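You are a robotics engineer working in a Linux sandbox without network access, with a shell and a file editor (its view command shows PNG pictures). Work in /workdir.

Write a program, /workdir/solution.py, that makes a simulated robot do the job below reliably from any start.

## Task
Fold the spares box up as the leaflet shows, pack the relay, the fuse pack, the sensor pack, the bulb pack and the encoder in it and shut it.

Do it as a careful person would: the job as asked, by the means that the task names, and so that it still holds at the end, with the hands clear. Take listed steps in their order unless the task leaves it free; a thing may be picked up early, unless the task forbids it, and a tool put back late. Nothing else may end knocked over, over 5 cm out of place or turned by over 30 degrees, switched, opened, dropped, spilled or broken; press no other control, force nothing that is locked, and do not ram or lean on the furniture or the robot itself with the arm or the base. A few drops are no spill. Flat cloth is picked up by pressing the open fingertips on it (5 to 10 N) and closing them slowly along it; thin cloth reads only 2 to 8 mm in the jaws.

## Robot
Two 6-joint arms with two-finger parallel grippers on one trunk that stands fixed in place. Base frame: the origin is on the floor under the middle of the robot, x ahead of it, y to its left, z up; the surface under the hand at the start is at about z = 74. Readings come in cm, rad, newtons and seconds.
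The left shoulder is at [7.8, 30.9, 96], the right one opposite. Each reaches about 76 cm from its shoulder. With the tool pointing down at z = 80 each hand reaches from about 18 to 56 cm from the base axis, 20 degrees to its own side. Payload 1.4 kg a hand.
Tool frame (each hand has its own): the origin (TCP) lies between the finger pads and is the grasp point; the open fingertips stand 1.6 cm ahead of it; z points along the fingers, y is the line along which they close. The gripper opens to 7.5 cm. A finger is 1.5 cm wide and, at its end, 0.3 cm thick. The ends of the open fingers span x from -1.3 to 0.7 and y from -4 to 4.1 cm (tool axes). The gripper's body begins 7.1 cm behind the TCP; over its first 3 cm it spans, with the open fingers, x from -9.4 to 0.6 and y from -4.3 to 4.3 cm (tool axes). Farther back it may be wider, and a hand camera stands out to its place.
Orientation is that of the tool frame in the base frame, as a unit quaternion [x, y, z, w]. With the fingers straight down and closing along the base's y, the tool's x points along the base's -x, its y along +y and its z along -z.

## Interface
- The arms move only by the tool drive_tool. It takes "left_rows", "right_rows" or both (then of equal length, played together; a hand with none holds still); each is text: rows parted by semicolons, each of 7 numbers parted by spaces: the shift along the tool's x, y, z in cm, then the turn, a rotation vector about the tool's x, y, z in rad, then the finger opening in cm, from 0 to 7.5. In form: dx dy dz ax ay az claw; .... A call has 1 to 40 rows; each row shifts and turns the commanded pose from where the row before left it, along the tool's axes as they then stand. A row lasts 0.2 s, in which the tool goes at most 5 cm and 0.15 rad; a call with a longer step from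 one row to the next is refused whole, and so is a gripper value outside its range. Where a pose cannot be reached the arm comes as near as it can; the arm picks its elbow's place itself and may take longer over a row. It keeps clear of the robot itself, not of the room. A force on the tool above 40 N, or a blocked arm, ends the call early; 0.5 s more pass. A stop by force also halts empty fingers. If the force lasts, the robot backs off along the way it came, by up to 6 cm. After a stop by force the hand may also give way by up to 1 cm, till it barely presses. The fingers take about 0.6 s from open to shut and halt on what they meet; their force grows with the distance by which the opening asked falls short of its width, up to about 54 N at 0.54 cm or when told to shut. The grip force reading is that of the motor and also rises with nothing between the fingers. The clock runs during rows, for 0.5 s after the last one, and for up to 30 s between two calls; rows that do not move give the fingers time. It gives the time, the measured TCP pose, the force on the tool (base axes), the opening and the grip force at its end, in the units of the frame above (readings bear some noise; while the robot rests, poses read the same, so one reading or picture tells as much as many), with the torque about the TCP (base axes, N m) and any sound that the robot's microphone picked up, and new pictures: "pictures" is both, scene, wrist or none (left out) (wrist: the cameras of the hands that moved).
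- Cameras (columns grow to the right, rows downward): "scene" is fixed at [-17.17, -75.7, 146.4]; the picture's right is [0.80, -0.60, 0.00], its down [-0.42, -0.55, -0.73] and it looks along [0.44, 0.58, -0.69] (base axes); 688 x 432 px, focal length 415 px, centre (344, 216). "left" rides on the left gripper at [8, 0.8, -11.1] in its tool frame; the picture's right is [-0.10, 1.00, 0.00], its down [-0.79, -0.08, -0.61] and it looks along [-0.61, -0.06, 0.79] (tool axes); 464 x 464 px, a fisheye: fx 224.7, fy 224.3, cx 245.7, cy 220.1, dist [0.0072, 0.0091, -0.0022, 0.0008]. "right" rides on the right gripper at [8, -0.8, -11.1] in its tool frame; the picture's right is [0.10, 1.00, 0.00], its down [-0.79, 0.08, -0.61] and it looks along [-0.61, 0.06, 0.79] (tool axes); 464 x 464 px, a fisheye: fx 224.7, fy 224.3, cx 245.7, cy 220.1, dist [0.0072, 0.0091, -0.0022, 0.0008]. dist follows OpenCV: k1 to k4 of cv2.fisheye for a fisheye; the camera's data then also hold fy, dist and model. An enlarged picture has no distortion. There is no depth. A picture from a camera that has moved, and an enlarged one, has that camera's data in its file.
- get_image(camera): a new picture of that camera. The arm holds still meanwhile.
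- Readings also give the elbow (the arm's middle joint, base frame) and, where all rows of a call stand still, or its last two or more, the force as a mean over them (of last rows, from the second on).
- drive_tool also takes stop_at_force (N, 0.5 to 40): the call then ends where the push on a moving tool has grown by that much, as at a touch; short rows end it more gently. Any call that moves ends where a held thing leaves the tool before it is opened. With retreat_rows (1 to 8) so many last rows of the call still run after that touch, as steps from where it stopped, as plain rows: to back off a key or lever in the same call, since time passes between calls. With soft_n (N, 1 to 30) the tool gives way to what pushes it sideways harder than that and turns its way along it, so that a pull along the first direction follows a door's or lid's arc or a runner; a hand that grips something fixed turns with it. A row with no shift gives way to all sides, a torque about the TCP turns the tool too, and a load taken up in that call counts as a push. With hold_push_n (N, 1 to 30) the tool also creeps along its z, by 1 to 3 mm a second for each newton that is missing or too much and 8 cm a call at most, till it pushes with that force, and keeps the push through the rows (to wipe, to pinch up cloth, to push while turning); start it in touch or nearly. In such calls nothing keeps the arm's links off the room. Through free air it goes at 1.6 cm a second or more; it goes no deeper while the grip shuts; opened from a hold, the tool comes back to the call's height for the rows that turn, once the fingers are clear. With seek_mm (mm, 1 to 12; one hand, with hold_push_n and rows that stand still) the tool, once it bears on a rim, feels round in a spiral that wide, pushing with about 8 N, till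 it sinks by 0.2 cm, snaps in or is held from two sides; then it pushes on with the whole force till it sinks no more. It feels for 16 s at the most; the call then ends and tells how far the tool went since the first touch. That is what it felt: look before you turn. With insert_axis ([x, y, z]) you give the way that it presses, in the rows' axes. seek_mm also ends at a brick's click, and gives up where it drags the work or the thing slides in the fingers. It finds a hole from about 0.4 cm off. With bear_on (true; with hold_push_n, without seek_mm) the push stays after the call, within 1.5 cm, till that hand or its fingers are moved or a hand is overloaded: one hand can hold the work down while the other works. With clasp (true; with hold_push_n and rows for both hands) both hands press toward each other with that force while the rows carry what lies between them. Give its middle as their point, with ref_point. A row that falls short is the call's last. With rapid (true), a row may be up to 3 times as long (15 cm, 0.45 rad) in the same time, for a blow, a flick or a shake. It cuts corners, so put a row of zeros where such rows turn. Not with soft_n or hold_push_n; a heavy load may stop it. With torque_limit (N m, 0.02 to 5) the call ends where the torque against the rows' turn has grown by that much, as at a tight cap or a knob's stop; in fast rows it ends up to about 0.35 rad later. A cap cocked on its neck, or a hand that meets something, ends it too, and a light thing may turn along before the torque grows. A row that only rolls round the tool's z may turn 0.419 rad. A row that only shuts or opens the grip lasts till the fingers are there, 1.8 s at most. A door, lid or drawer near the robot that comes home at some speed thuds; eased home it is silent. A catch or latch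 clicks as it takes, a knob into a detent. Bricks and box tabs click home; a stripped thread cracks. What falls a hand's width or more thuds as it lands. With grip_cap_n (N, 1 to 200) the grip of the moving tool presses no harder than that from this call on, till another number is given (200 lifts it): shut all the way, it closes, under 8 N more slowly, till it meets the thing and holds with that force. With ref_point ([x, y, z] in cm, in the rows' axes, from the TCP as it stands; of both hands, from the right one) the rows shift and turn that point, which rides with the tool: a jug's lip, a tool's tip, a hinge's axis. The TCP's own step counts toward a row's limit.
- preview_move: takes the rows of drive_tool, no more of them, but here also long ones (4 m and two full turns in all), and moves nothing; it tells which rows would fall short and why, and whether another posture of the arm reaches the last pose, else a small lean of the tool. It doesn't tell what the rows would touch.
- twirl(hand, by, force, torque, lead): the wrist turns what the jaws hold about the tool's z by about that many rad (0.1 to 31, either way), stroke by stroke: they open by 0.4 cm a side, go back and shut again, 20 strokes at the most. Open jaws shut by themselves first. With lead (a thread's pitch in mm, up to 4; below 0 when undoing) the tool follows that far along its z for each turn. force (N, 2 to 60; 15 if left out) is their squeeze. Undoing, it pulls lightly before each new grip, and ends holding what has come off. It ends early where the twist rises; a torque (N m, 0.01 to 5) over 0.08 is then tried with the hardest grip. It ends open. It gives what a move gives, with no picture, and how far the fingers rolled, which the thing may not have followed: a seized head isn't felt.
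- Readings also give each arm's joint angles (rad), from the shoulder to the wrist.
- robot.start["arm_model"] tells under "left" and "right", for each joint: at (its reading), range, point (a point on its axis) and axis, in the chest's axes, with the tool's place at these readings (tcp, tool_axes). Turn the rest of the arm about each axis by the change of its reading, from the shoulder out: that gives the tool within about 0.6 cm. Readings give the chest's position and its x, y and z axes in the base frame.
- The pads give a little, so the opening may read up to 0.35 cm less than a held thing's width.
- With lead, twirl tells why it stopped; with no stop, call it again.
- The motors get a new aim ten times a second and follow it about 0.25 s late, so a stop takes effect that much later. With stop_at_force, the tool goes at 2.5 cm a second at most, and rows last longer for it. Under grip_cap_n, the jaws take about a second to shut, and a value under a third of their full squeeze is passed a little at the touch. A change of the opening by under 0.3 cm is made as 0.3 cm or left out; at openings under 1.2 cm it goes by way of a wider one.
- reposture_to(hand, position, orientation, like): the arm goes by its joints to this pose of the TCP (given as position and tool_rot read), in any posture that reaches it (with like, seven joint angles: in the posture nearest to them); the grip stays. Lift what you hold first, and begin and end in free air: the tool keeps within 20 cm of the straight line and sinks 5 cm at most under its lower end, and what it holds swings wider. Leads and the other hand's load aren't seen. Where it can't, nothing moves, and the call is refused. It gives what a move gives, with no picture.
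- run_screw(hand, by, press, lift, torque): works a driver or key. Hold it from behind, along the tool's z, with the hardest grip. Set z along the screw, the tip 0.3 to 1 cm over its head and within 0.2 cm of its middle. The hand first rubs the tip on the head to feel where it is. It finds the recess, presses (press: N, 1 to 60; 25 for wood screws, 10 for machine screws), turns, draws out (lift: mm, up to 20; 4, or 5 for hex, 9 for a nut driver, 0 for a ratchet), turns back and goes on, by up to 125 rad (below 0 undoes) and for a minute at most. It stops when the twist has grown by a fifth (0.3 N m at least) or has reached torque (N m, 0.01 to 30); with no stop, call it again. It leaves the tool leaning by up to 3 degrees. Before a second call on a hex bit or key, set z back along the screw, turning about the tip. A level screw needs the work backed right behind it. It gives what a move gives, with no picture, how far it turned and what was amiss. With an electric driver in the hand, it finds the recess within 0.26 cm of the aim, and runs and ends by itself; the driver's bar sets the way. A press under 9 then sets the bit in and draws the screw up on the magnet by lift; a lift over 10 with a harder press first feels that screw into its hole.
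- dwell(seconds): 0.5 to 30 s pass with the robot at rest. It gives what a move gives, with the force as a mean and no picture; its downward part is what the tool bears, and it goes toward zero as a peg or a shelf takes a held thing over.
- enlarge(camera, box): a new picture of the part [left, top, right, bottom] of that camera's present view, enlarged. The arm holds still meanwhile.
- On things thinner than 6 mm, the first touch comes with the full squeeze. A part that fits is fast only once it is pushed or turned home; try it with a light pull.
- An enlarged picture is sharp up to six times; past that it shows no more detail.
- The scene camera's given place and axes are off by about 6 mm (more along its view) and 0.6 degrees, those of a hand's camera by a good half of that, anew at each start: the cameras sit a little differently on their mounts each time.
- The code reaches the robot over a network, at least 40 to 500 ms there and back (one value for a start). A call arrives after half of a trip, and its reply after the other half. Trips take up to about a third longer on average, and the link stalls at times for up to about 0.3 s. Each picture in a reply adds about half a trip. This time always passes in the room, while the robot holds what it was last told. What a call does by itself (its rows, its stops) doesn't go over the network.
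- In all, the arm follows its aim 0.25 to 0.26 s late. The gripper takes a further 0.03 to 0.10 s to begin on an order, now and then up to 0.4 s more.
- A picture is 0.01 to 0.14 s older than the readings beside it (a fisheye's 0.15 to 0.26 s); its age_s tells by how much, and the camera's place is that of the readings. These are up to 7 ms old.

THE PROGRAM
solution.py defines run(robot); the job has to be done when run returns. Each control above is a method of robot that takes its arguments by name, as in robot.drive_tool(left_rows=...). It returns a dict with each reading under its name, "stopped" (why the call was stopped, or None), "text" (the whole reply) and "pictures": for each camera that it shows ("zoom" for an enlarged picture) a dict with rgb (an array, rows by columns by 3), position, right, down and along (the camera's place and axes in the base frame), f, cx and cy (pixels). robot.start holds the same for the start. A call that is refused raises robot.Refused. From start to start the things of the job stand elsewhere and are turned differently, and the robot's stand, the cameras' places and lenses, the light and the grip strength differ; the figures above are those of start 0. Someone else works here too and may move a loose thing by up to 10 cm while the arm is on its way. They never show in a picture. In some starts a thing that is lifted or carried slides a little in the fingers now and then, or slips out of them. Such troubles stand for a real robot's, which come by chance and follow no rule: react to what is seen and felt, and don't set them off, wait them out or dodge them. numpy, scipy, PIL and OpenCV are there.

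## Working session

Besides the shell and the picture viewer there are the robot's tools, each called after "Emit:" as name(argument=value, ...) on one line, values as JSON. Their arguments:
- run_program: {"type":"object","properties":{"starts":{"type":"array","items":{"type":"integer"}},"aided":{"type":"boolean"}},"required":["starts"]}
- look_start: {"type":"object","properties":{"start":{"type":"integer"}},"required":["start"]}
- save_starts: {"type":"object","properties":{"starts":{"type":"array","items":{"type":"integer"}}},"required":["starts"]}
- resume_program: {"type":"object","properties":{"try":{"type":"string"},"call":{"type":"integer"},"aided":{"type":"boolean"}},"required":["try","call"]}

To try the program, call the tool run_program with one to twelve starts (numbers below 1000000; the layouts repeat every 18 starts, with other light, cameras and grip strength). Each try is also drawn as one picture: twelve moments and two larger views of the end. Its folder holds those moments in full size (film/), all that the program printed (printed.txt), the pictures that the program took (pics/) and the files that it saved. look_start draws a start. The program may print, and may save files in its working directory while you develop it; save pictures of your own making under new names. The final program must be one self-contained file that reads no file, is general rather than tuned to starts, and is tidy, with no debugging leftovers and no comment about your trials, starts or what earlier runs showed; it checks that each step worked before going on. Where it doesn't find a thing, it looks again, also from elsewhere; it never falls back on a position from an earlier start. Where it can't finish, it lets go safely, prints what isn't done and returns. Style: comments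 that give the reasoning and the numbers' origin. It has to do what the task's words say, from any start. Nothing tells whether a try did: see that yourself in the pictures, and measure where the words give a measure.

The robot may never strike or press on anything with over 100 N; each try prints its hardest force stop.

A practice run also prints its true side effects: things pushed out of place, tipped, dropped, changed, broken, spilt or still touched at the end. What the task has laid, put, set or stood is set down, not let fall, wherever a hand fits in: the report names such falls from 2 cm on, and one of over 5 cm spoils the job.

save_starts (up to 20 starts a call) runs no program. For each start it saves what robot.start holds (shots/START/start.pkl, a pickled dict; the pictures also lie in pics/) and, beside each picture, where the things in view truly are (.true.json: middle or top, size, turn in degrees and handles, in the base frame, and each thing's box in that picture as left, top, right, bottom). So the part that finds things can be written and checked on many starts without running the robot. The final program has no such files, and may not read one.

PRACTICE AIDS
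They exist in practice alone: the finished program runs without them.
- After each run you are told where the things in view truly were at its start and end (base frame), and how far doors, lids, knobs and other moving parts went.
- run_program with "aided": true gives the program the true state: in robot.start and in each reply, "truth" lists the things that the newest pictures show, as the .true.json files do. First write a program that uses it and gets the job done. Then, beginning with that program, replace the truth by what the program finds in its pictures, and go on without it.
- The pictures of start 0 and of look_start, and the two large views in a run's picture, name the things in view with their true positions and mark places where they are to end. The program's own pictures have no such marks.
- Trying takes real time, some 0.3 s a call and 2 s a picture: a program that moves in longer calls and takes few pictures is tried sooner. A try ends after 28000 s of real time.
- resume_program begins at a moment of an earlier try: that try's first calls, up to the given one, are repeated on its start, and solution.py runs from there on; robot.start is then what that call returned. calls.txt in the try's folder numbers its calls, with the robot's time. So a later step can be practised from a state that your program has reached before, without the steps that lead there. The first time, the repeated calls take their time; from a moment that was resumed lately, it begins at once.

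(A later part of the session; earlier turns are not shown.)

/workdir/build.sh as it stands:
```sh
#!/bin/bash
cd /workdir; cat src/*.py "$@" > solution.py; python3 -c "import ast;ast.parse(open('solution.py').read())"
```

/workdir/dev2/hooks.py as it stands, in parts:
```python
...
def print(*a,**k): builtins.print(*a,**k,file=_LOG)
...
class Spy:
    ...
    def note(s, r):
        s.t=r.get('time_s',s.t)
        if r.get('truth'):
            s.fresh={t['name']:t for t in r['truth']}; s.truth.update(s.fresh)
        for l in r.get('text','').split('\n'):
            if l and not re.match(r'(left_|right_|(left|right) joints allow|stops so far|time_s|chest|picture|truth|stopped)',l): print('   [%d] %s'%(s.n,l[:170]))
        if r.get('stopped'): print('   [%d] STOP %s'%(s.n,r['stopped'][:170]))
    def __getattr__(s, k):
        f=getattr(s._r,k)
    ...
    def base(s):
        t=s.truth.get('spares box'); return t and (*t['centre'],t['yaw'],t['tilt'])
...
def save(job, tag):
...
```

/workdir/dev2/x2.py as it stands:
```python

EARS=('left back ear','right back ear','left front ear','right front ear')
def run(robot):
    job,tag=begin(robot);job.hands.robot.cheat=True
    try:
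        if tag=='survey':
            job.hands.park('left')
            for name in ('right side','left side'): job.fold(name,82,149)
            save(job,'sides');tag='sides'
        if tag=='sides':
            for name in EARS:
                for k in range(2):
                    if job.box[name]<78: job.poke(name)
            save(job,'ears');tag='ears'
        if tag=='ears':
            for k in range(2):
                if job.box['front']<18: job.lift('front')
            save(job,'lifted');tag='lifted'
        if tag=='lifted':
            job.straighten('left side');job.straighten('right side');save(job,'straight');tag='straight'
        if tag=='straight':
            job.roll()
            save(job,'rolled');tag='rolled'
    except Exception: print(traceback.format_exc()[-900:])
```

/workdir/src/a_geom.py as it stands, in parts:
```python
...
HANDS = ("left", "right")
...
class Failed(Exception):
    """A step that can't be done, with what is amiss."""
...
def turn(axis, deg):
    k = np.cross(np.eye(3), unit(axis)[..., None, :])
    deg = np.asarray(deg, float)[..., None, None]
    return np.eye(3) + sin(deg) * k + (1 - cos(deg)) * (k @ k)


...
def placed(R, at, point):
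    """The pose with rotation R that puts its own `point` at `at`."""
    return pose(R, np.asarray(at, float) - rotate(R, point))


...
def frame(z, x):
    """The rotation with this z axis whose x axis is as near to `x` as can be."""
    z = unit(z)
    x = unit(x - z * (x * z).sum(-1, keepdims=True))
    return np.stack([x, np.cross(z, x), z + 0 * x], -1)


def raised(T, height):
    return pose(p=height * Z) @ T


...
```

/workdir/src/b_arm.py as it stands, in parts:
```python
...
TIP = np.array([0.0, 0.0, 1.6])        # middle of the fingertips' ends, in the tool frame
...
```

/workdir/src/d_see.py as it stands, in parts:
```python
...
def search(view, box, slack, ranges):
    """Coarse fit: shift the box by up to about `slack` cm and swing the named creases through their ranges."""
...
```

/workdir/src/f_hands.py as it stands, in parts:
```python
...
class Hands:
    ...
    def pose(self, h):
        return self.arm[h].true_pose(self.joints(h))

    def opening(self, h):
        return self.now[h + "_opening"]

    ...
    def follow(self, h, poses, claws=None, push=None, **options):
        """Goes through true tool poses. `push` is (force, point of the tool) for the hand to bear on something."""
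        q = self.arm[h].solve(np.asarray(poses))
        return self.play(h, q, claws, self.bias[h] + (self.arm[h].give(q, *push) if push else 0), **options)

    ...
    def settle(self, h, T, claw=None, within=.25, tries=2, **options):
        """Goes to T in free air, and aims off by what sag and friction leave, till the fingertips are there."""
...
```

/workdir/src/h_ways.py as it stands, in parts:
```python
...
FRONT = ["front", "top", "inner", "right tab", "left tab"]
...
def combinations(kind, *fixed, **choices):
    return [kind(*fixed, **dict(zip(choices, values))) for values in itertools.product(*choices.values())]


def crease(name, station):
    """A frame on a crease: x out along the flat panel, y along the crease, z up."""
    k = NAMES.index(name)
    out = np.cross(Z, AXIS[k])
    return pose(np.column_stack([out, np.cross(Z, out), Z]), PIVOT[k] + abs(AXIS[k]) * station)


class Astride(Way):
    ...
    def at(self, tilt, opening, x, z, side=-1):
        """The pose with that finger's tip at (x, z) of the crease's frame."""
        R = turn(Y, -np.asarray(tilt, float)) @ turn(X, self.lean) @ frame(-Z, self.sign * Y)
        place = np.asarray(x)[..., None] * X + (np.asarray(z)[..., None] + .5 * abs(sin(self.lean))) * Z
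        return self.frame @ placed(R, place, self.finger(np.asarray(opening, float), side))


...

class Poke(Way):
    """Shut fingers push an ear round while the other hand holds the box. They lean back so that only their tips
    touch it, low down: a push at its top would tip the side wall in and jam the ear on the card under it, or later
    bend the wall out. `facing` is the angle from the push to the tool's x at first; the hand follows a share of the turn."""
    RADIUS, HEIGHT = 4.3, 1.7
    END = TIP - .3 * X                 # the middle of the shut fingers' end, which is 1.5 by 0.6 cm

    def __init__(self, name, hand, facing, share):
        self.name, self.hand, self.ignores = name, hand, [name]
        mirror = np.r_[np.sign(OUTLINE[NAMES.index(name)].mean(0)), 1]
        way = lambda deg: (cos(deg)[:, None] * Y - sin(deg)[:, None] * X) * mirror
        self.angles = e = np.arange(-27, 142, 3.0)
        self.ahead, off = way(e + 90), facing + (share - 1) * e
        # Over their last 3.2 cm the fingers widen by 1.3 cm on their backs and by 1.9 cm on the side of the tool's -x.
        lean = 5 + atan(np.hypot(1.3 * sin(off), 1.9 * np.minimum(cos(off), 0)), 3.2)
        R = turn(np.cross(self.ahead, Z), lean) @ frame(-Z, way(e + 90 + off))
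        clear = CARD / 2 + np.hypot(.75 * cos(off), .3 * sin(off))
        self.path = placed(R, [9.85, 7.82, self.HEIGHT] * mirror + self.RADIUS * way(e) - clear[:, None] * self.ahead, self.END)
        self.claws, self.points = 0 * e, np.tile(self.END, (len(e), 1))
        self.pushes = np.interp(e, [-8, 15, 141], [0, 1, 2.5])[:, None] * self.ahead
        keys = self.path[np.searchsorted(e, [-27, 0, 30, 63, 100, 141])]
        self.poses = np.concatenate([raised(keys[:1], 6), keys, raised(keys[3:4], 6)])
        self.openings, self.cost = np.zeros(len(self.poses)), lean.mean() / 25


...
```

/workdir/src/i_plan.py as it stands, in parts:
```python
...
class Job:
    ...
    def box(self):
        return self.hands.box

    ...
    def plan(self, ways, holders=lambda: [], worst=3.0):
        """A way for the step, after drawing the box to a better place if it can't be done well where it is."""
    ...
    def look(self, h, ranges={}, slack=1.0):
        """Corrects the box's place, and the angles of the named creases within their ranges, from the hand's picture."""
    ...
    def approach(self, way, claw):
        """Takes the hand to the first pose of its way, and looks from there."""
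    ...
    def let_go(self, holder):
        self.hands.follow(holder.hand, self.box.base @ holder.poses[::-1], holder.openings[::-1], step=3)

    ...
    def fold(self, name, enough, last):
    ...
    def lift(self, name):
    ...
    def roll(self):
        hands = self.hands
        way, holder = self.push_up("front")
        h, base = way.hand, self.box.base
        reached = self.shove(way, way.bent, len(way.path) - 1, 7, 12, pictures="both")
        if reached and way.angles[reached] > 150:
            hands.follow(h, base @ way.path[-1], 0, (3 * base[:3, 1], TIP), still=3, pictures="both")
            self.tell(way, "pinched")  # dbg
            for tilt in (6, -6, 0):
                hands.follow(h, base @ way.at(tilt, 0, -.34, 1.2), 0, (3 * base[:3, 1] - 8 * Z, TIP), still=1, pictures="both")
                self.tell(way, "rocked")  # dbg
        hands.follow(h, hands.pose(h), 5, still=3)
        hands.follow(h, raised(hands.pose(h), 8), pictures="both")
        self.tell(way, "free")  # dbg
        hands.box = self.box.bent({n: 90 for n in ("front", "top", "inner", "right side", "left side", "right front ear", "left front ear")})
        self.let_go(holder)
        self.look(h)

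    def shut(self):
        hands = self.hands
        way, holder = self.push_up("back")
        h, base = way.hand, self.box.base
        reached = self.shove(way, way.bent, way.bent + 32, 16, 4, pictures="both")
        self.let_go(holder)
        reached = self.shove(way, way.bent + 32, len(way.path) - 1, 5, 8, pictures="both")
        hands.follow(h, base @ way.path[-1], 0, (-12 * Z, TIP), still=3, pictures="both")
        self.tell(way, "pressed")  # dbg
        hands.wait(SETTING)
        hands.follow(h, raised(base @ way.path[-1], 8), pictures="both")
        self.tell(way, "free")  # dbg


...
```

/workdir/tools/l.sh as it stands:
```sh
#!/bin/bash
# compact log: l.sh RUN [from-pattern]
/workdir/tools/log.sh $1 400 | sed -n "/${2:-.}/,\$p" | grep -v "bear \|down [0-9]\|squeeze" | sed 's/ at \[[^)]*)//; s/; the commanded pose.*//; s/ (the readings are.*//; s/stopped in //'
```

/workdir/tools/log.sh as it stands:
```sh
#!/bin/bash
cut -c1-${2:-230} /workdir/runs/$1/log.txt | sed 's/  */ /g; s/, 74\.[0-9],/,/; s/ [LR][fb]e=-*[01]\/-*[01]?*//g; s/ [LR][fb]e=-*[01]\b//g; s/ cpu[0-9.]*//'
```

```bash
cd /workdir; tools/l.sh 038_start17 | cut -c1-220
```

```text
restored /workdir/runs/037_start17/ck_273_lifted.pkl 0.000
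 look[276 670s] r ok d [-0.1 0.35 -0.2 ] -0.5 front=26/25 back=1/0 Rside=74/73? Rfe=92/91? Rbe=100/100 Rwing=2/0? Lside=79/77 Lfe=89/88 Lbe=88/88
 look[281 676s] r ok d [-0.55 -0.21 0.05] -0.7 front=27/25 back=1/-0 Rside=74/73? Rfe=92/91? Rbe=100/100 Rwing=2/0? Lside=85/84 Lfe=89/88 Lbe=87/88
 look[283 680s] r ok d [ 0.33 -0.4 -0.05] 0.4 front=27/25 Rside=74/73 Rfe=92/91 Rbe=100/100 Rwing=2/0 Lside=86/84 Lfe=89/88? Lbe=87/88
 look[289 688s] r ok d [0.73 0.04 0.07] -0.1 front=27/25 lid=-1/0? Rside=84/83 Rfe=92/91 Rbe=100/100 Rwing=2/0 Lside=86/84 Lfe=89/88? Lbe=87/88
CK 289 straight 688s
Over front left cost 0.9 holder [8.65 3. 0. ] 0.8
 look[297 701s] l ok d [0.07 0.36 0.03] -0.2 front=26/25 back=1/0 Rside=83/91 Rfe=92/91 Rbe=100/100 Rwing=1/0? Lside=86/84? Lfe=89/88? Lbe=87/88?
 up: in [0.03 0.28 8.28] out [5.28 0.26 3.29] tilt -43.6 op 7.25 g0 F [ 4 2 -1] T[300 706s] (41.9, -0.9, 161.0, 0) Rside=91 Rbe=100 top=5 inner=4 front=90 Rfe=91 Lfe=90 Lbe=88
 goal 21 at 21 lag -0.4 off [ 0.39 0.11 -0.79] fw -0.5 op 7.2 g0 T[301 708s] (41.9, -0.9, 161.0, 0) Rside=91 top=14 Rbe=100 inner=11 front=91 Rfe=94 Lfe=92 Lside=84 Lbe=88
 goal 42 at 42 lag -0.3 off [ 0.34 -0.31 -0.76] fw -0.8 op 6.4 g0 T[302 709s] (41.9, -0.9, 161.0, 0) top=27 Rside=91 inner=12 Rbe=100 front=91 Rfe=105 Lfe=98 Lside=84 Lbe=88
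 goal 63 at 63 lag -0.5 off [ 0.41 -0.52 -0.83] fw -1.4 op 5.1 g0 T[303 711s] (41.9, -0.9, 161.0, 0) top=48 Rside=91 inner=12 front=91 Rbe=100 Rfe=109 Lfe=99 Lside=83 Lbe=88
 goal 84 at 84 lag -0.2 off [ 0.15 -0.38 -0.25] fw -1.6 op 4.6 g0 T[304 712s] (41.9, -0.9, 161.0, 0) top=61 inner=14 Rside=91 front=91 Rbe=100 Rfe=108 Lfe=99 Lside=84 Lbe=88
 goal 105 at 99 lag 0.3 off [-0.04 -0.08 0.32] fw -1.3 op 4.3 g0 T[305 714s] (41.9, -0.9, 161.0, 0) top=62 inner=28 Rside=91 front=91 Rbe=100 Rfe=105 Lfe=98 Lside=84 Lbe=88
 goal 120 at 111 lag 0.7 off [-0.22 -0.07 0.82] fw -0.5 op 3.9 g0 T[306 715s] (41.9, -0.9, 161.0, 0) top=60 inner=43 Rside=91 front=91 Rbe=100 Rfe=100 Lfe=97 Lside=85 Lbe=88
 goal 132 at 120 lag 0.5 off [-0.19 -0.09 0.7 ] fw 0.1 op 3.4 g1 T[307 716s] (41.9, -0.9, 160.0, 0) top=72 inner=44 front=91 Rside=91 Rbe=100 Rfe=95 Lfe=95 Lside=87 Lbe=88
 goal 141 at 135 lag 0.2 off [-0.25 -0.16 0.54] fw 0.3 op 3.0 g1 T[308 718s] (41.9, -0.9, 160.0, 0) top=88 inner=41 front=91 Rside=91 Rbe=100 Rfe=93 Lfe=93 Lside=89 Lbe=88
 goal 156 at 150 lag 0.1 off [-0.27 -0.11 0.59] fw 0.5 op 2.4 g2 T[309 719s] (41.9, -0.9, 160.0, 0) top=98 inner=46 front=90 Rside=91 Rbe=100 Rfe=91 Lfe=92 Lside=90 Lbe=88
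 goal 171 at 168 lag 0.1 off [-0.26 -0.02 0.71] fw 0.6 op 1.8 g15 T[310 720s] (41.9, -0.9, 160.0, 0) top=98 inner=59 front=90 Rside=91 Rfe=91 Rbe=100 Lfe=91 Lside=90 Lbe=88
 goal 180 at 174 lag 0.2 off [-0.28 0.17 0.79] fw 0.8 op 1.6 g36 T[311 722s] (41.9, -0.9, 160.0, 0) top=91 inner=70 front=89 Rside=91 Rfe=91 Rbe=100 Lfe=90 Lside=89 Lbe=88
 pinched: in [-1.67 -0.28 2.64] out [-0.12 -0.28 2.6 ] tilt -1.7 op 1.55 g60 F [-1 7 8] T[312 723s] (41.9, -1.0, 160.0, 0) top=88 inner=73 front=90 Rside=91 Rfe=91 Rbe=100 Lfe=90 Lside=89 Lbe=88
 rocked: in [-1.69 -0.22 2.4 ] out [-0.14 -0.2 2.42] tilt 1.0 op 1.55 g60 F [ 0 10 16] T[313 725s] (41.9, -1.0, 160.0, 0) top=86 inner=76 front=91 Rside=91 Rfe=93 Rbe=100 Lfe=92 Lside=89 Lbe=88
 rocked: in [-1.03 -0.23 2.59] out [-0.07 -0.24 2.5 ] tilt -5.1 op 0.96 g56 F [ 3 -1 18] T[314 727s] (41.9, -1.0, 160.0, 0) top=70 inner=107 front=90 Rside=91 Rfe=90 Rbe=100 Lfe=90 Lside=88 Lbe=88
 rocked: in [-1.05 -0.17 2.45] out [-0.12 -0.18 2.43] tilt -1.7 op 0.93 g52 F [-3 7 17] T[315 728s] (41.9, -1.0, 160.0, 0) top=70 inner=108 front=90 Rside=91 Rfe=90 Rbe=100 Lfe=90 Lside=88 Lbe=88
 free: in [-3.72 0.36 8.9 ] out [1.24 0.23 8.7 ] tilt -2.8 op 4.96 g0 F [ 1 1 -2] T[317 731s] (41.9, -1.0, 160.0, 0) Rside=91 Rbe=100 inner=59 top=52 Rfe=90 front=52 Lfe=88 Lside=84 Lbe=88
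 look[319 734s] l ok d [-0.05 -2.65 0.03] -0.9 front=89/52 top=90/52 inner=90/59 back=3/0 Rside=90/83 Rfe=90/90 Rbe=100/100 Rwing=1/0? Lside=90/84 Lfe=90/88 Lbe=87/88 Lwing=-1/0?
CK 319 rolled 734s
```

```bash
cd /workdir; python3 - <<'E'
p='src/i_plan.py';s=open(p).read()
a=s.index("            hands.follow(h, base @ way.path[-1], 0, (3 * base[:3, 1], TIP), still=3");b=s.index("        hands.follow(h, hands.pose(h), 5, still=3)")
s=s[:a]+'''            def squeeze(tilt, z, down, force):
                hands.follow(h, base @ way.at(tilt, 0, -.34, z), 0, (3 * base[:3, 1] - down * Z, TIP), still=3, grip_cap_n=force, pictures="wrist")
                self.tell(way, "squeeze %d %.1f %d %d" % (tilt, z, down, force))  # dbg
            squeeze(0, 1.6, 0, 200)
            squeeze(-7, 1.8, 0, 200)
            if hands.opening(h) > 1.15:
                squeeze(6, 1.2, 8, 200)
                squeeze(-7, 1.2, 8, 200)
            squeeze(0, 1.6, 0, 10)
            squeeze(4, 1, 10, 10)
            squeeze(4, .6, 18, 10)
            squeeze(4, .6, 18, 30)
            squeeze(10, .6, 18, 30)
            squeeze(0, .8, 0, 30)
'''+s[b:]
open(p,'w').write(s)
E
./build.sh dev2/hooks.py dev2/x2.py
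```

```text
(no output)
```

Emit:
resume_program(try="037_start17", call=273, aided=true)

```text
start 17: the program ran to its end; ended at 740 s after 50 calls; force stops 0; side effects: none; picture: runs/039_start17/film.png
truly, at the start (base frame, cm): spares box middle [39.9, -12.5, 74.1], turned 154.0 degrees; relay middle [29.3, 21.8, 75.1], turned 90.0 degrees; spares box inside top [39.8, -12.7, 74.3], turned 154.0 degrees; fuse pack middle [22.9, 12.3, 74.9], turned 36.0 degrees; sensor pack middle [33.9, 12.2, 75.1], turned 84.0 degrees; bulb pack middle [66.1, 18.2, 75.0], turned -96.0 degrees; encoder middle [55.9, 17.6, 75.2], turned 4.0 degrees; spares box right side middle [29.0, -7.2, 74.1], turned to 0.0 degrees (shut 90.0, open 0.0); processor middle [41.1, 28.2, 76.0], turned -90.0 degrees; processor fan middle [30.1, 31.0, 74.7], turned -90.0 degrees; spares box right front ear middle [33.8, 2.4, 74.1], turned to -0.0 degrees (shut 90.0, open 0.0); spares box right back ear middle [24.4, -16.6, 74.1], turned to 0.0 degrees (shut 90.0, open 0.0); coin cell middle [47.1, 28.2, 76.0], turned -90.0 degrees; spares box front wall middle [44.5, -3.0, 74.1], turned to -0.0 degrees (shut 90.0, open 0.0); spares box back wall middle [35.2, -22.0, 74.1], turned to -0.0 degrees (shut 90.0, open 0.0); spares box wall top middle [45.7, -0.6, 74.1], turned to -0.0 degrees (shut 90.0, open 0.0)
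truly, at the end (base frame, cm): spares box middle [41.2, -1.3, 74.1], turned 161.0 degrees; relay middle [29.3, 21.8, 75.1], turned 90.0 degrees; spares box inside top [41.1, -1.4, 74.3], turned 161.0 degrees; fuse pack middle [20.0, 13.5, 74.9], turned 39.0 degrees; sensor pack middle [22.2, 11.4, 75.1], turned 39.0 degrees; bulb pack middle [66.1, 18.2, 75.0], turned -96.0 degrees; encoder middle [55.9, 17.6, 75.2], turned 4.0 degrees; spares box wall top middle [43.8, 6.1, 79.0], turned to 74.9 degrees (shut 90.0, open 0.0); spares box right side middle [32.1, 1.9, 76.6], turned to 90.1 degrees (shut 90.0, open 0.0); spares box right back ear middle [32.2, -5.9, 76.5], turned to 99.9 degrees (shut 90.0, open 0.0); spares box inner wall middle [43.7, 5.8, 76.8], turned to 103.9 degrees (shut 90.0, open 0.0); spares box front wall middle [43.9, 6.4, 76.6], turned to 89.6 degrees (shut 90.0, open 0.0); spares box right front ear middle [37.4, 8.4, 76.5], turned to 89.6 degrees (shut 90.0, open 0.0); spares box back wall middle [37.7, -11.2, 74.2], turned to 0.0 degrees (shut 90.0, open 0.0); spares box left side middle [50.4, -4.5, 76.6], turned to 88.5 degrees (shut 90.0, open 0.0); spares box right lid wing middle [23.8, -17.4, 74.2], turned to 0.2 degrees (shut 90.0, open 0.0)
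truly, parts that move: spares box right side turns from 90 (shut) to 0 (open) degrees: 0 at the start, 0 to 91 on the way, 90.1 at the end; spares box right front ear turns from 90 (shut) to 0 (open) degrees: -0 at the start, -0 to 109 on the way, 89.6 at the end; spares box right back ear turns from 90 (shut) to 0 (open) degrees: 0 at the start, 0 to 100.1 on the way, 99.9 at the end; spares box front wall turns from 90 (shut) to 0 (open) degrees: -0 at the start, -0 to 91.3 on the way, 89.6 at the end; spares box back wall turns from 90 (shut) to 0 (open) degrees: -0 at the start, -0 to 0.3 on the way, 0 at the end; spares box wall top turns from 90 (shut) to 0 (open) degrees: -0 at the start, -0 to 96.6 on the way, 74.9 at the end; spares box inner wall turns from 90 (shut) to 0 (open) degrees: 0.8 at the start, 0.8 to 110.1 on the way, 103.9 at the end; spares box left back ear turns from 90 (shut) to 0 (open) degrees: 87.9 at the start, 87.8 to 87.9 on the way, 87.8 at the end
```

```bash
cd /workdir; grep -A40 "goal 171" runs/039_start17/log.txt | sed 's/([0-9., -]*)//; s/Rbe=100//; s/Lbe=88//' | cut -c1-220
```

```text
(no output)
```

```bash
cd /workdir; tail -n 24 runs/039_start17/log.txt | sed 's/([0-9., -]*)//; s/Rbe=100//; s/Lbe=88//' | cut -c1-220
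```

```text
Over front left cost 0.9 holder [8.65 3.   0.  ] 0.8
  look[298 702s] l ok d [0.38 0.51 0.04] -0.1 at [40.6 -1.3] 160 true  front=26/25 back=1/0 Rside=83/91 Rfe=92/91 /100 Rwing=1/0? Lside=86/84? Lfe=89/87? Lbe=87/88? cpu0.1
     up: in [-0.02  0.52  8.27] out [5.26 0.48 3.3 ] tilt -43.4 op 7.25 g0 F [ 6  1 -3]  T[301 707s]   Rside=91  top=5 inner=4 front=89 Rfe=91 Lfe=90 
    goal 21 at 21 lag -0.4 off [ 0.61  0.08 -0.77] fw -0.4 op 7.2 g0  T[302 709s]   Rside=91 top=14  inner=11 front=91 Rfe=94 Lfe=92  Lside=84
    goal 42 at 42 lag -0.4 off [ 0.58 -0.22 -0.8 ] fw -0.9 op 6.4 g0  T[303 710s]   top=28 Rside=91  inner=12 front=91 Rfe=106 Lfe=98 Lside=83 
    goal 63 at 63 lag -0.4 off [ 0.55 -0.52 -0.76] fw -1.4 op 5.1 g0  T[304 712s]   top=47 Rside=91 inner=12  front=91 Rfe=109 Lfe=99 Lside=83 
    goal 84 at 84 lag -0.2 off [ 0.2  -0.22 -0.27] fw -1.7 op 4.6 g0  T[305 713s]   top=60 inner=15 Rside=91 front=91  Rfe=109 Lfe=99 Lside=84 
    goal 105 at 102 lag 0.3 off [0.   0.06 0.25] fw -1.4 op 4.3 g0  T[306 715s]   top=61 inner=30 Rside=91 front=91  Rfe=105 Lfe=98 Lside=84 
    goal 123 at 114 lag 0.7 off [-0.13 -0.06  0.84] fw -0.6 op 3.7 g1  T[307 716s]   top=58 inner=47 Rside=91 front=91  Rfe=100 Lfe=97 Lside=85 
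    goal 135 at 123 lag 0.5 off [-0.16 -0.03  0.75] fw 0.0 op 3.2 g1  T[308 717s]   top=71 inner=50 front=91 Rside=91  Rfe=94 Lfe=94 Lside=87 
    goal 144 at 138 lag 0.2 off [-0.26 -0.09  0.52] fw 0.3 op 2.8 g1  T[309 718s]   top=86 inner=48 front=91 Rside=91  Rfe=92 Lfe=93 Lside=89 
    goal 159 at 159 lag -0.1 off [-0.4  -0.24  0.46] fw 0.3 op 2.1 g5  T[310 720s]   top=97 inner=56 front=89 Rside=91  Rfe=90 Lfe=90 Lside=90 
    goal 180 at 177 lag 0.1 off [-0.39  0.1   0.72] fw 0.4 op 1.6 g51  T[311 721s]   top=90 inner=71 front=90 Rside=91  Rfe=90 Lfe=90 Lside=89 
     squeeze 0 1.6 0 200: in [-1.71 -0.34  2.54] out [-0.12 -0.34  2.5 ] tilt -1.5 op 1.59 g49 F [-1  5  6]  T[312 723s]   top=88 inner=74 front=90 Rside=91  Rfe=90 Lfe=90 Lside=89 
     squeeze -7 1.8 0 200: in [-1.28 -0.3   2.63] out [-0.14 -0.31  2.48] tilt -7.6 op 1.15 g59 F [2 2 7]  T[313 724s]   top=74 inner=97 front=89 Rside=91  Rfe=90 Lfe=90 Lside=89 
     squeeze 0 1.6 0 10: in [-1.31 -0.3   2.49] out [-0.09 -0.31  2.46] tilt -1.9 op 1.22 g12 F [-3  7  7]  T[314 726s]   top=73 inner=99 front=89 Rside=91  Rfe=90 Lfe=90 Lside=88 
     squeeze 4 1.0 10 10: in [-1.35 -0.29  2.28] out [-0.06 -0.29  2.32] tilt 2.0 op 1.29 g12 F [-1  5 17]  T[315 728s]   top=71 inner=101 front=90 Rside=91  Rfe=91 Lfe=91 Lside=88 
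     squeeze 4 0.6 18 10: in [-1.41 -0.16  1.21] out [-0.08 -0.16  1.26] tilt 2.2 op 1.33 g13 F [ 0  4 21]  T[316 729s]   inner=103 front=90 top=70 Rside=91 Rfe=91  Lfe=91 Lside=88 
     squeeze 4 0.6 18 30: in [-0.93 -0.21  1.14] out [-0.04 -0.21  1.18] tilt 2.7 op 0.89 g28 F [ 2  3 22]  T[317 731s]   inner=110 front=90 top=70 Rside=91 Rfe=90  Lfe=90 Lside=88 
     squeeze 10 0.6 18 30: in [-1.09 -0.18  1.1 ] out [-0.05 -0.17  1.2 ] tilt 6.2 op 1.04 g31 F [-1  9 23]  T[318 732s]   inner=105 front=90 top=75 Rside=91 Rfe=90  Lfe=90 Lside=88 
     squeeze 0 0.8 0 30: in [-0.98 -0.36  1.37] out [-0.09 -0.36  1.37] tilt 0.0 op 0.89 g27 F [4 1 6]  T[319 734s]   inner=106 front=90 top=75 Rside=91 Rfe=90  Lfe=90 Lside=89 
     free: in [-3.44  0.35  7.62] out [1.56 0.25 7.55] tilt -1.1 op 5.00 g0 F [ 0  1 -2]  T[321 737s]   Rside=91  top=75 inner=104 front=90 Rfe=90 Lfe=90 Lside=88 
  look[323 740s] l ok d [0.37 0.2  0.03] -0.1 at [40.2 -1.4] 160 true  front=89/90 top=90/75 inner=90/104 back=2/0 lid=-1/-0? Rside=89/90 Rfe=90/90 /100 Rwing=1/0 Lside=90/88 Lfe=90/90 Lbe=87/88? cpu0.2
CK 323 rolled 740s
```

```bash
cd /workdir; python3 - <<'E'
p='src/i_plan.py';s=open(p).read()
a=s.index("            squeeze(0, 1.6, 0, 200)");b=s.index("        hands.follow(h, hands.pose(h), 5, still=3)")
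s=s[:a]+'''            squeeze(-8, 1.6, 0, 200)
            squeeze(-6, .8, 18, 10)
            squeeze(-6, .8, 14, 40)
            squeeze(10, .8, 14, 40)
            squeeze(0, .8, 0, 30)
'''+s[b:]
s=s.replace('''    def shut(self):''','''    def seat(self):
        """Presses on the rolled wall's top till its tabs are home."""
        hands = self.hands
        found = self.plan(lambda: combinations(Seat, hand=HANDS, station=[-4, 0, 4], sign=[1, -1], lean=[-20, 0, 20]))
        if not found:
            raise Failed("no way to press on the front wall")
        way = found[0]
        self.approach(way, 0)
        hands.settle(way.hand, self.box.base @ raised(way.poses[1], 1), within=.2)
        for force in (8, 16, 24):
            hands.follow(way.hand, [self.box.base @ raised(way.poses[1], -.3)] * 2, push=(-force * Z, TIP), step=1.2, pictures="wrist")
            self.tell(way, "seat %d" % force)  # dbg
        self.let_go(way)
        self.look(way.hand)

    def shut(self):''')
open(p,'w').write(s)
p='src/h_ways.py';s=open(p).read()
s=s.replace('''class Poke(Way):''','''class Seat(Way):
    """Shut fingers press on the top of the rolled wall, with the 1.5 cm of their ends across it."""
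    name, force, ignores = "top", 24.0, FRONT + ["right front ear", "left front ear"]

    def __init__(self, hand, station, sign, lean):
        self.hand, self.stands, self.openings, self.cost = hand, np.array([[station, -7.7, 4.95]]), np.zeros(2), abs(lean) / 20
        self.frame = crease("front", station)  # dbg
        self.finger = lambda o, s: TIP  # dbg
        self.poses = placed(turn(Y, lean) @ frame(-Z, sign * Y), self.stands + [[0, 0, 5], [0, 0, 0]], Poke.END)


class Poke(Way):''')
open(p,'w').write(s)
p='dev2/hooks.py';s=open(p).read()
s=s.replace("        if r.get('stopped'): print(","        for l in r.get('text','').split('\\n'):\n            if re.search('click|sound|thud|hear',l): print('   [%d] SOUND %s'%(s.n,l[:170]),[k for k in r if 'sound' in k])\n        if r.get('stopped'): print(")
open(p,'w').write(s)
p='dev2/x2.py';s=open(p).read()
s=s.replace("            save(job,'rolled');tag='rolled'","""            job.seat()
            save(job,'rolled');tag='rolled'
        if tag=='rolled':
            for name in ('right wing','left wing','flap'): job.fold(name,80,156)
            save(job,'wings');tag='wings'
        if tag=='wings':
            for k in range(2):
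                if job.box['back']<18: job.lift('back')
            job.shut()""")
open(p,'w').write(s)
E
./build.sh dev2/hooks.py dev2/x2.py
```

```text
(no output)
```

Emit:
resume_program(try="037_start17", call=273, aided=true)

```text
start 17: the program ran to its end; ended at 726 s after 38 calls; force stops 0; side effects: none; picture: runs/040_start17/film.png
truly, at the start (base frame, cm): spares box middle [39.9, -12.5, 74.1], turned 154.0 degrees; relay middle [29.3, 21.8, 75.1], turned 90.0 degrees; spares box inside top [39.8, -12.7, 74.3], turned 154.0 degrees; fuse pack middle [22.9, 12.3, 74.9], turned 36.0 degrees; sensor pack middle [33.9, 12.2, 75.1], turned 84.0 degrees; bulb pack middle [66.1, 18.2, 75.0], turned -96.0 degrees; encoder middle [55.9, 17.6, 75.2], turned 4.0 degrees; spares box right side middle [29.0, -7.2, 74.1], turned to 0.0 degrees (shut 90.0, open 0.0); processor middle [41.1, 28.2, 76.0], turned -90.0 degrees; processor fan middle [30.1, 31.0, 74.7], turned -90.0 degrees; spares box right front ear middle [33.8, 2.4, 74.1], turned to -0.0 degrees (shut 90.0, open 0.0); spares box right back ear middle [24.4, -16.6, 74.1], turned to 0.0 degrees (shut 90.0, open 0.0); coin cell middle [47.1, 28.2, 76.0], turned -90.0 degrees; spares box front wall middle [44.5, -3.0, 74.1], turned to -0.0 degrees (shut 90.0, open 0.0); spares box back wall middle [35.2, -22.0, 74.1], turned to -0.0 degrees (shut 90.0, open 0.0); spares box wall top middle [45.7, -0.6, 74.1], turned to -0.0 degrees (shut 90.0, open 0.0)
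truly, at the end (base frame, cm): spares box middle [43.3, 1.1, 74.2], turned 162.0 degrees; relay middle [29.3, 21.8, 75.1], turned 90.0 degrees; spares box inside top [43.2, 0.9, 74.3], turned 162.0 degrees; fuse pack middle [20.0, 13.5, 74.9], turned 39.0 degrees; sensor pack middle [22.2, 11.4, 75.1], turned 39.0 degrees; bulb pack middle [66.1, 18.2, 75.0], turned -96.0 degrees; encoder middle [55.9, 17.6, 75.2], turned 4.0 degrees; spares box inner wall middle [46.4, 10.4, 80.7], turned to 18.2 degrees (shut 90.0, open 0.0); spares box right front ear middle [39.0, 10.6, 76.9], turned to 91.2 degrees (shut 90.0, open 0.0); spares box wall top middle [46.7, 11.6, 78.3], turned to 49.2 degrees (shut 90.0, open 0.0); spares box front wall middle [46.3, 10.2, 76.1], turned to 51.9 degrees (shut 90.0, open 0.0); spares box right side middle [33.8, 4.2, 76.6], turned to 82.8 degrees (shut 90.0, open 0.0); spares box left front ear middle [52.4, 6.4, 76.8], turned to 87.8 degrees (shut 90.0, open 0.0); spares box right back ear middle [34.0, -3.6, 76.9], turned to 100.0 degrees (shut 90.0, open 0.0); spares box left side middle [52.7, -2.0, 76.6], turned to 84.0 degrees (shut 90.0, open 0.0); spares box left back ear middle [47.7, -8.7, 76.8], turned to 87.8 degrees (shut 90.0, open 0.0)
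truly, parts that move: spares box right side turns from 90 (shut) to 0 (open) degrees: 0 at the start, 0 to 90.7 on the way, 82.8 at the end; spares box right front ear turns from 90 (shut) to 0 (open) degrees: -0 at the start, -0 to 109.1 on the way, 91.2 at the end; spares box right back ear turns from 90 (shut) to 0 (open) degrees: 0 at the start, 0 to 100.1 on the way, 100 at the end; spares box front wall turns from 90 (shut) to 0 (open) degrees: -0 at the start, -0 to 91.3 on the way, 51.9 at the end; spares box back wall turns from 90 (shut) to 0 (open) degrees: -0 at the start, -0.1 to 0.2 on the way, -0.1 at the end; spares box wall top turns from 90 (shut) to 0 (open) degrees: -0 at the start, -0 to 96.1 on the way, 49.2 at the end; spares box inner wall turns from 90 (shut) to 0 (open) degrees: 0.8 at the start, 0.8 to 40 on the way, 18.2 at the end; spares box left back ear turns from 90 (shut) to 0 (open) degrees: 87.9 at the start, 87.8 to 87.9 on the way, 87.8 at the end
```

```bash
cd /workdir; sed -n '/goal 180/,$p' runs/040_start17/log.txt | sed -E 's/\([0-9., -]*\)//; s/[RL](be|fe|side)=[-0-9/?]*//g; s/ +/ /g' | cut -c1-220
```

```text
(no output)
```

```bash
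cd /workdir; tail -n 18 runs/040_start17/log.txt | sed -E 's/[RL](be|fe|side)=[-0-9/?]*//g; s/ +/ /g' | cut -c1-220
```

```text
 look[310 722s] l ok d [-0.74 -5.43 0.1 ] 0.5 at [43.3 3.6] 161 true (43.3, 1.1, 74.2, 162.0, 0) front=92/52 top=90/49 inner=90/18 back=3/-0 Rwing=1/0? cpu0.3
Traceback (most recent call last):
 File "solution.py", line 1475, in run
 job.seat()
 ~~~~~~~~^^
 File "solution.py", line 1335, in seat
 self.approach(way, 0)
 ~~~~~~~~~~~~~^^^^^^^^
 File "solution.py", line 1102, in approach
 hands.park(OTHER[h])
 ~~~~~~~~~~^^^^^^^^^^
 File "solution.py", line 719, in park
 self.travel(h, PARKED[h])
 ~~~~~~~~~~~^^^^^^^^^^^^^^
 File "solution.py", line 715, in travel
 raise Failed("the %s hand did not get to its place %s" % (h, np.degrees(self.joints(h) - self.aim[h])))
<run_path>.Failed: the right hand did not get to its place [ -8.13 4.13 14.02 -11.89 16.97 -2.82]
```

```bash
cd /workdir; grep -n "" runs/040_start17/log.txt | sed -n '8,26p' | sed -E 's/[RL](be|fe|side)=[-0-9/?]*//g; s/ +/ /g' | cut -c1-250
```

```text
8: look[295 699s] l ok d [0.33 0.35 0.01] -0.4 at [40.7 -1.3] 161 true (41.8, -1.1, 74.1, 161.0, 0) front=26/25 back=1/0 Rwing=1/0? cpu0.2
9: up: in [0.19 0.51 8.1 ] out [5.48 0.48 3.13] tilt -43.3 op 7.25 g0 F [ 4 2 -1] T[298 704s] (41.8, -1.1, 74.1, 161.0, 0) top=5 inner=4 front=88 
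10: goal 21 at 21 lag -0.2 off [ 0.69 -0.08 -0.88] fw -0.3 op 7.2 g0 T[299 706s] (41.8, -1.1, 74.1, 161.0, 0) top=13 inner=10 front=91 
11: goal 42 at 42 lag -0.2 off [ 0.62 -0.47 -0.89] fw -0.6 op 6.4 g0 T[300 707s] (41.8, -1.1, 74.1, 161.0, 0) top=25 inner=12 front=91 
12: goal 63 at 63 lag -0.3 off [ 0.55 -0.68 -0.7 ] fw -1.0 op 5.1 g0 T[301 708s] (41.8, -1.1, 74.1, 161.0, 0) top=44 inner=12 front=91 
13: goal 84 at 84 lag -0.1 off [ 0.29 -0.35 -0.18] fw -1.1 op 4.4 g0 T[302 710s] (41.8, -1.1, 74.1, 161.0, 0) top=61 inner=13 front=91 
14: goal 105 at 99 lag 0.3 off [ 0.06 -0.32 0.42] fw -0.7 op 4.4 g0 T[303 712s] (41.8, -1.1, 74.1, 161.0, 0) top=61 inner=28 front=91 
15: goal 120 at 111 lag 0.8 off [-0.13 0.04 0.89] fw 0.2 op 4.0 g0 T[304 713s] (41.8, -1.1, 74.1, 161.0, 0) top=62 inner=39 front=91 
16: goal 132 at 123 lag 0.4 off [-0.15 -0.13 0.62] fw 0.7 op 3.3 g3 T[305 714s] (41.8, -1.1, 74.1, 161.0, 0) top=80 inner=40 front=90 
17: [306] STOP stopped in row 2 (left hand): the held thing left the tool; the commanded pose is now the measured one
18: free: in [-4.07 0.22 9.41] out [0.87 0.1 8.63] tilt -9.4 op 5.00 g0 F [-2 1 -3] T[308 719s] (41.8, -1.1, 74.1, 161.0, 0) inner=18 top=49 front=52 
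19: look[310 722s] l ok d [-0.74 -5.43 0.1 ] 0.5 at [43.3 3.6] 161 true (43.3, 1.1, 74.2, 162.0, 0) front=92/52 top=90/49 inner=90/18 back=3/-0 Rwing=1/0? cpu0.3
20:Traceback (most recent call last):
21: File "solution.py", line 1475, in run
22: job.seat()
23: ~~~~~~~~^^
24: File "solution.py", line 1335, in seat
25: self.approach(way, 0)
26: ~~~~~~~~~~~~~^^^^^^^^
```

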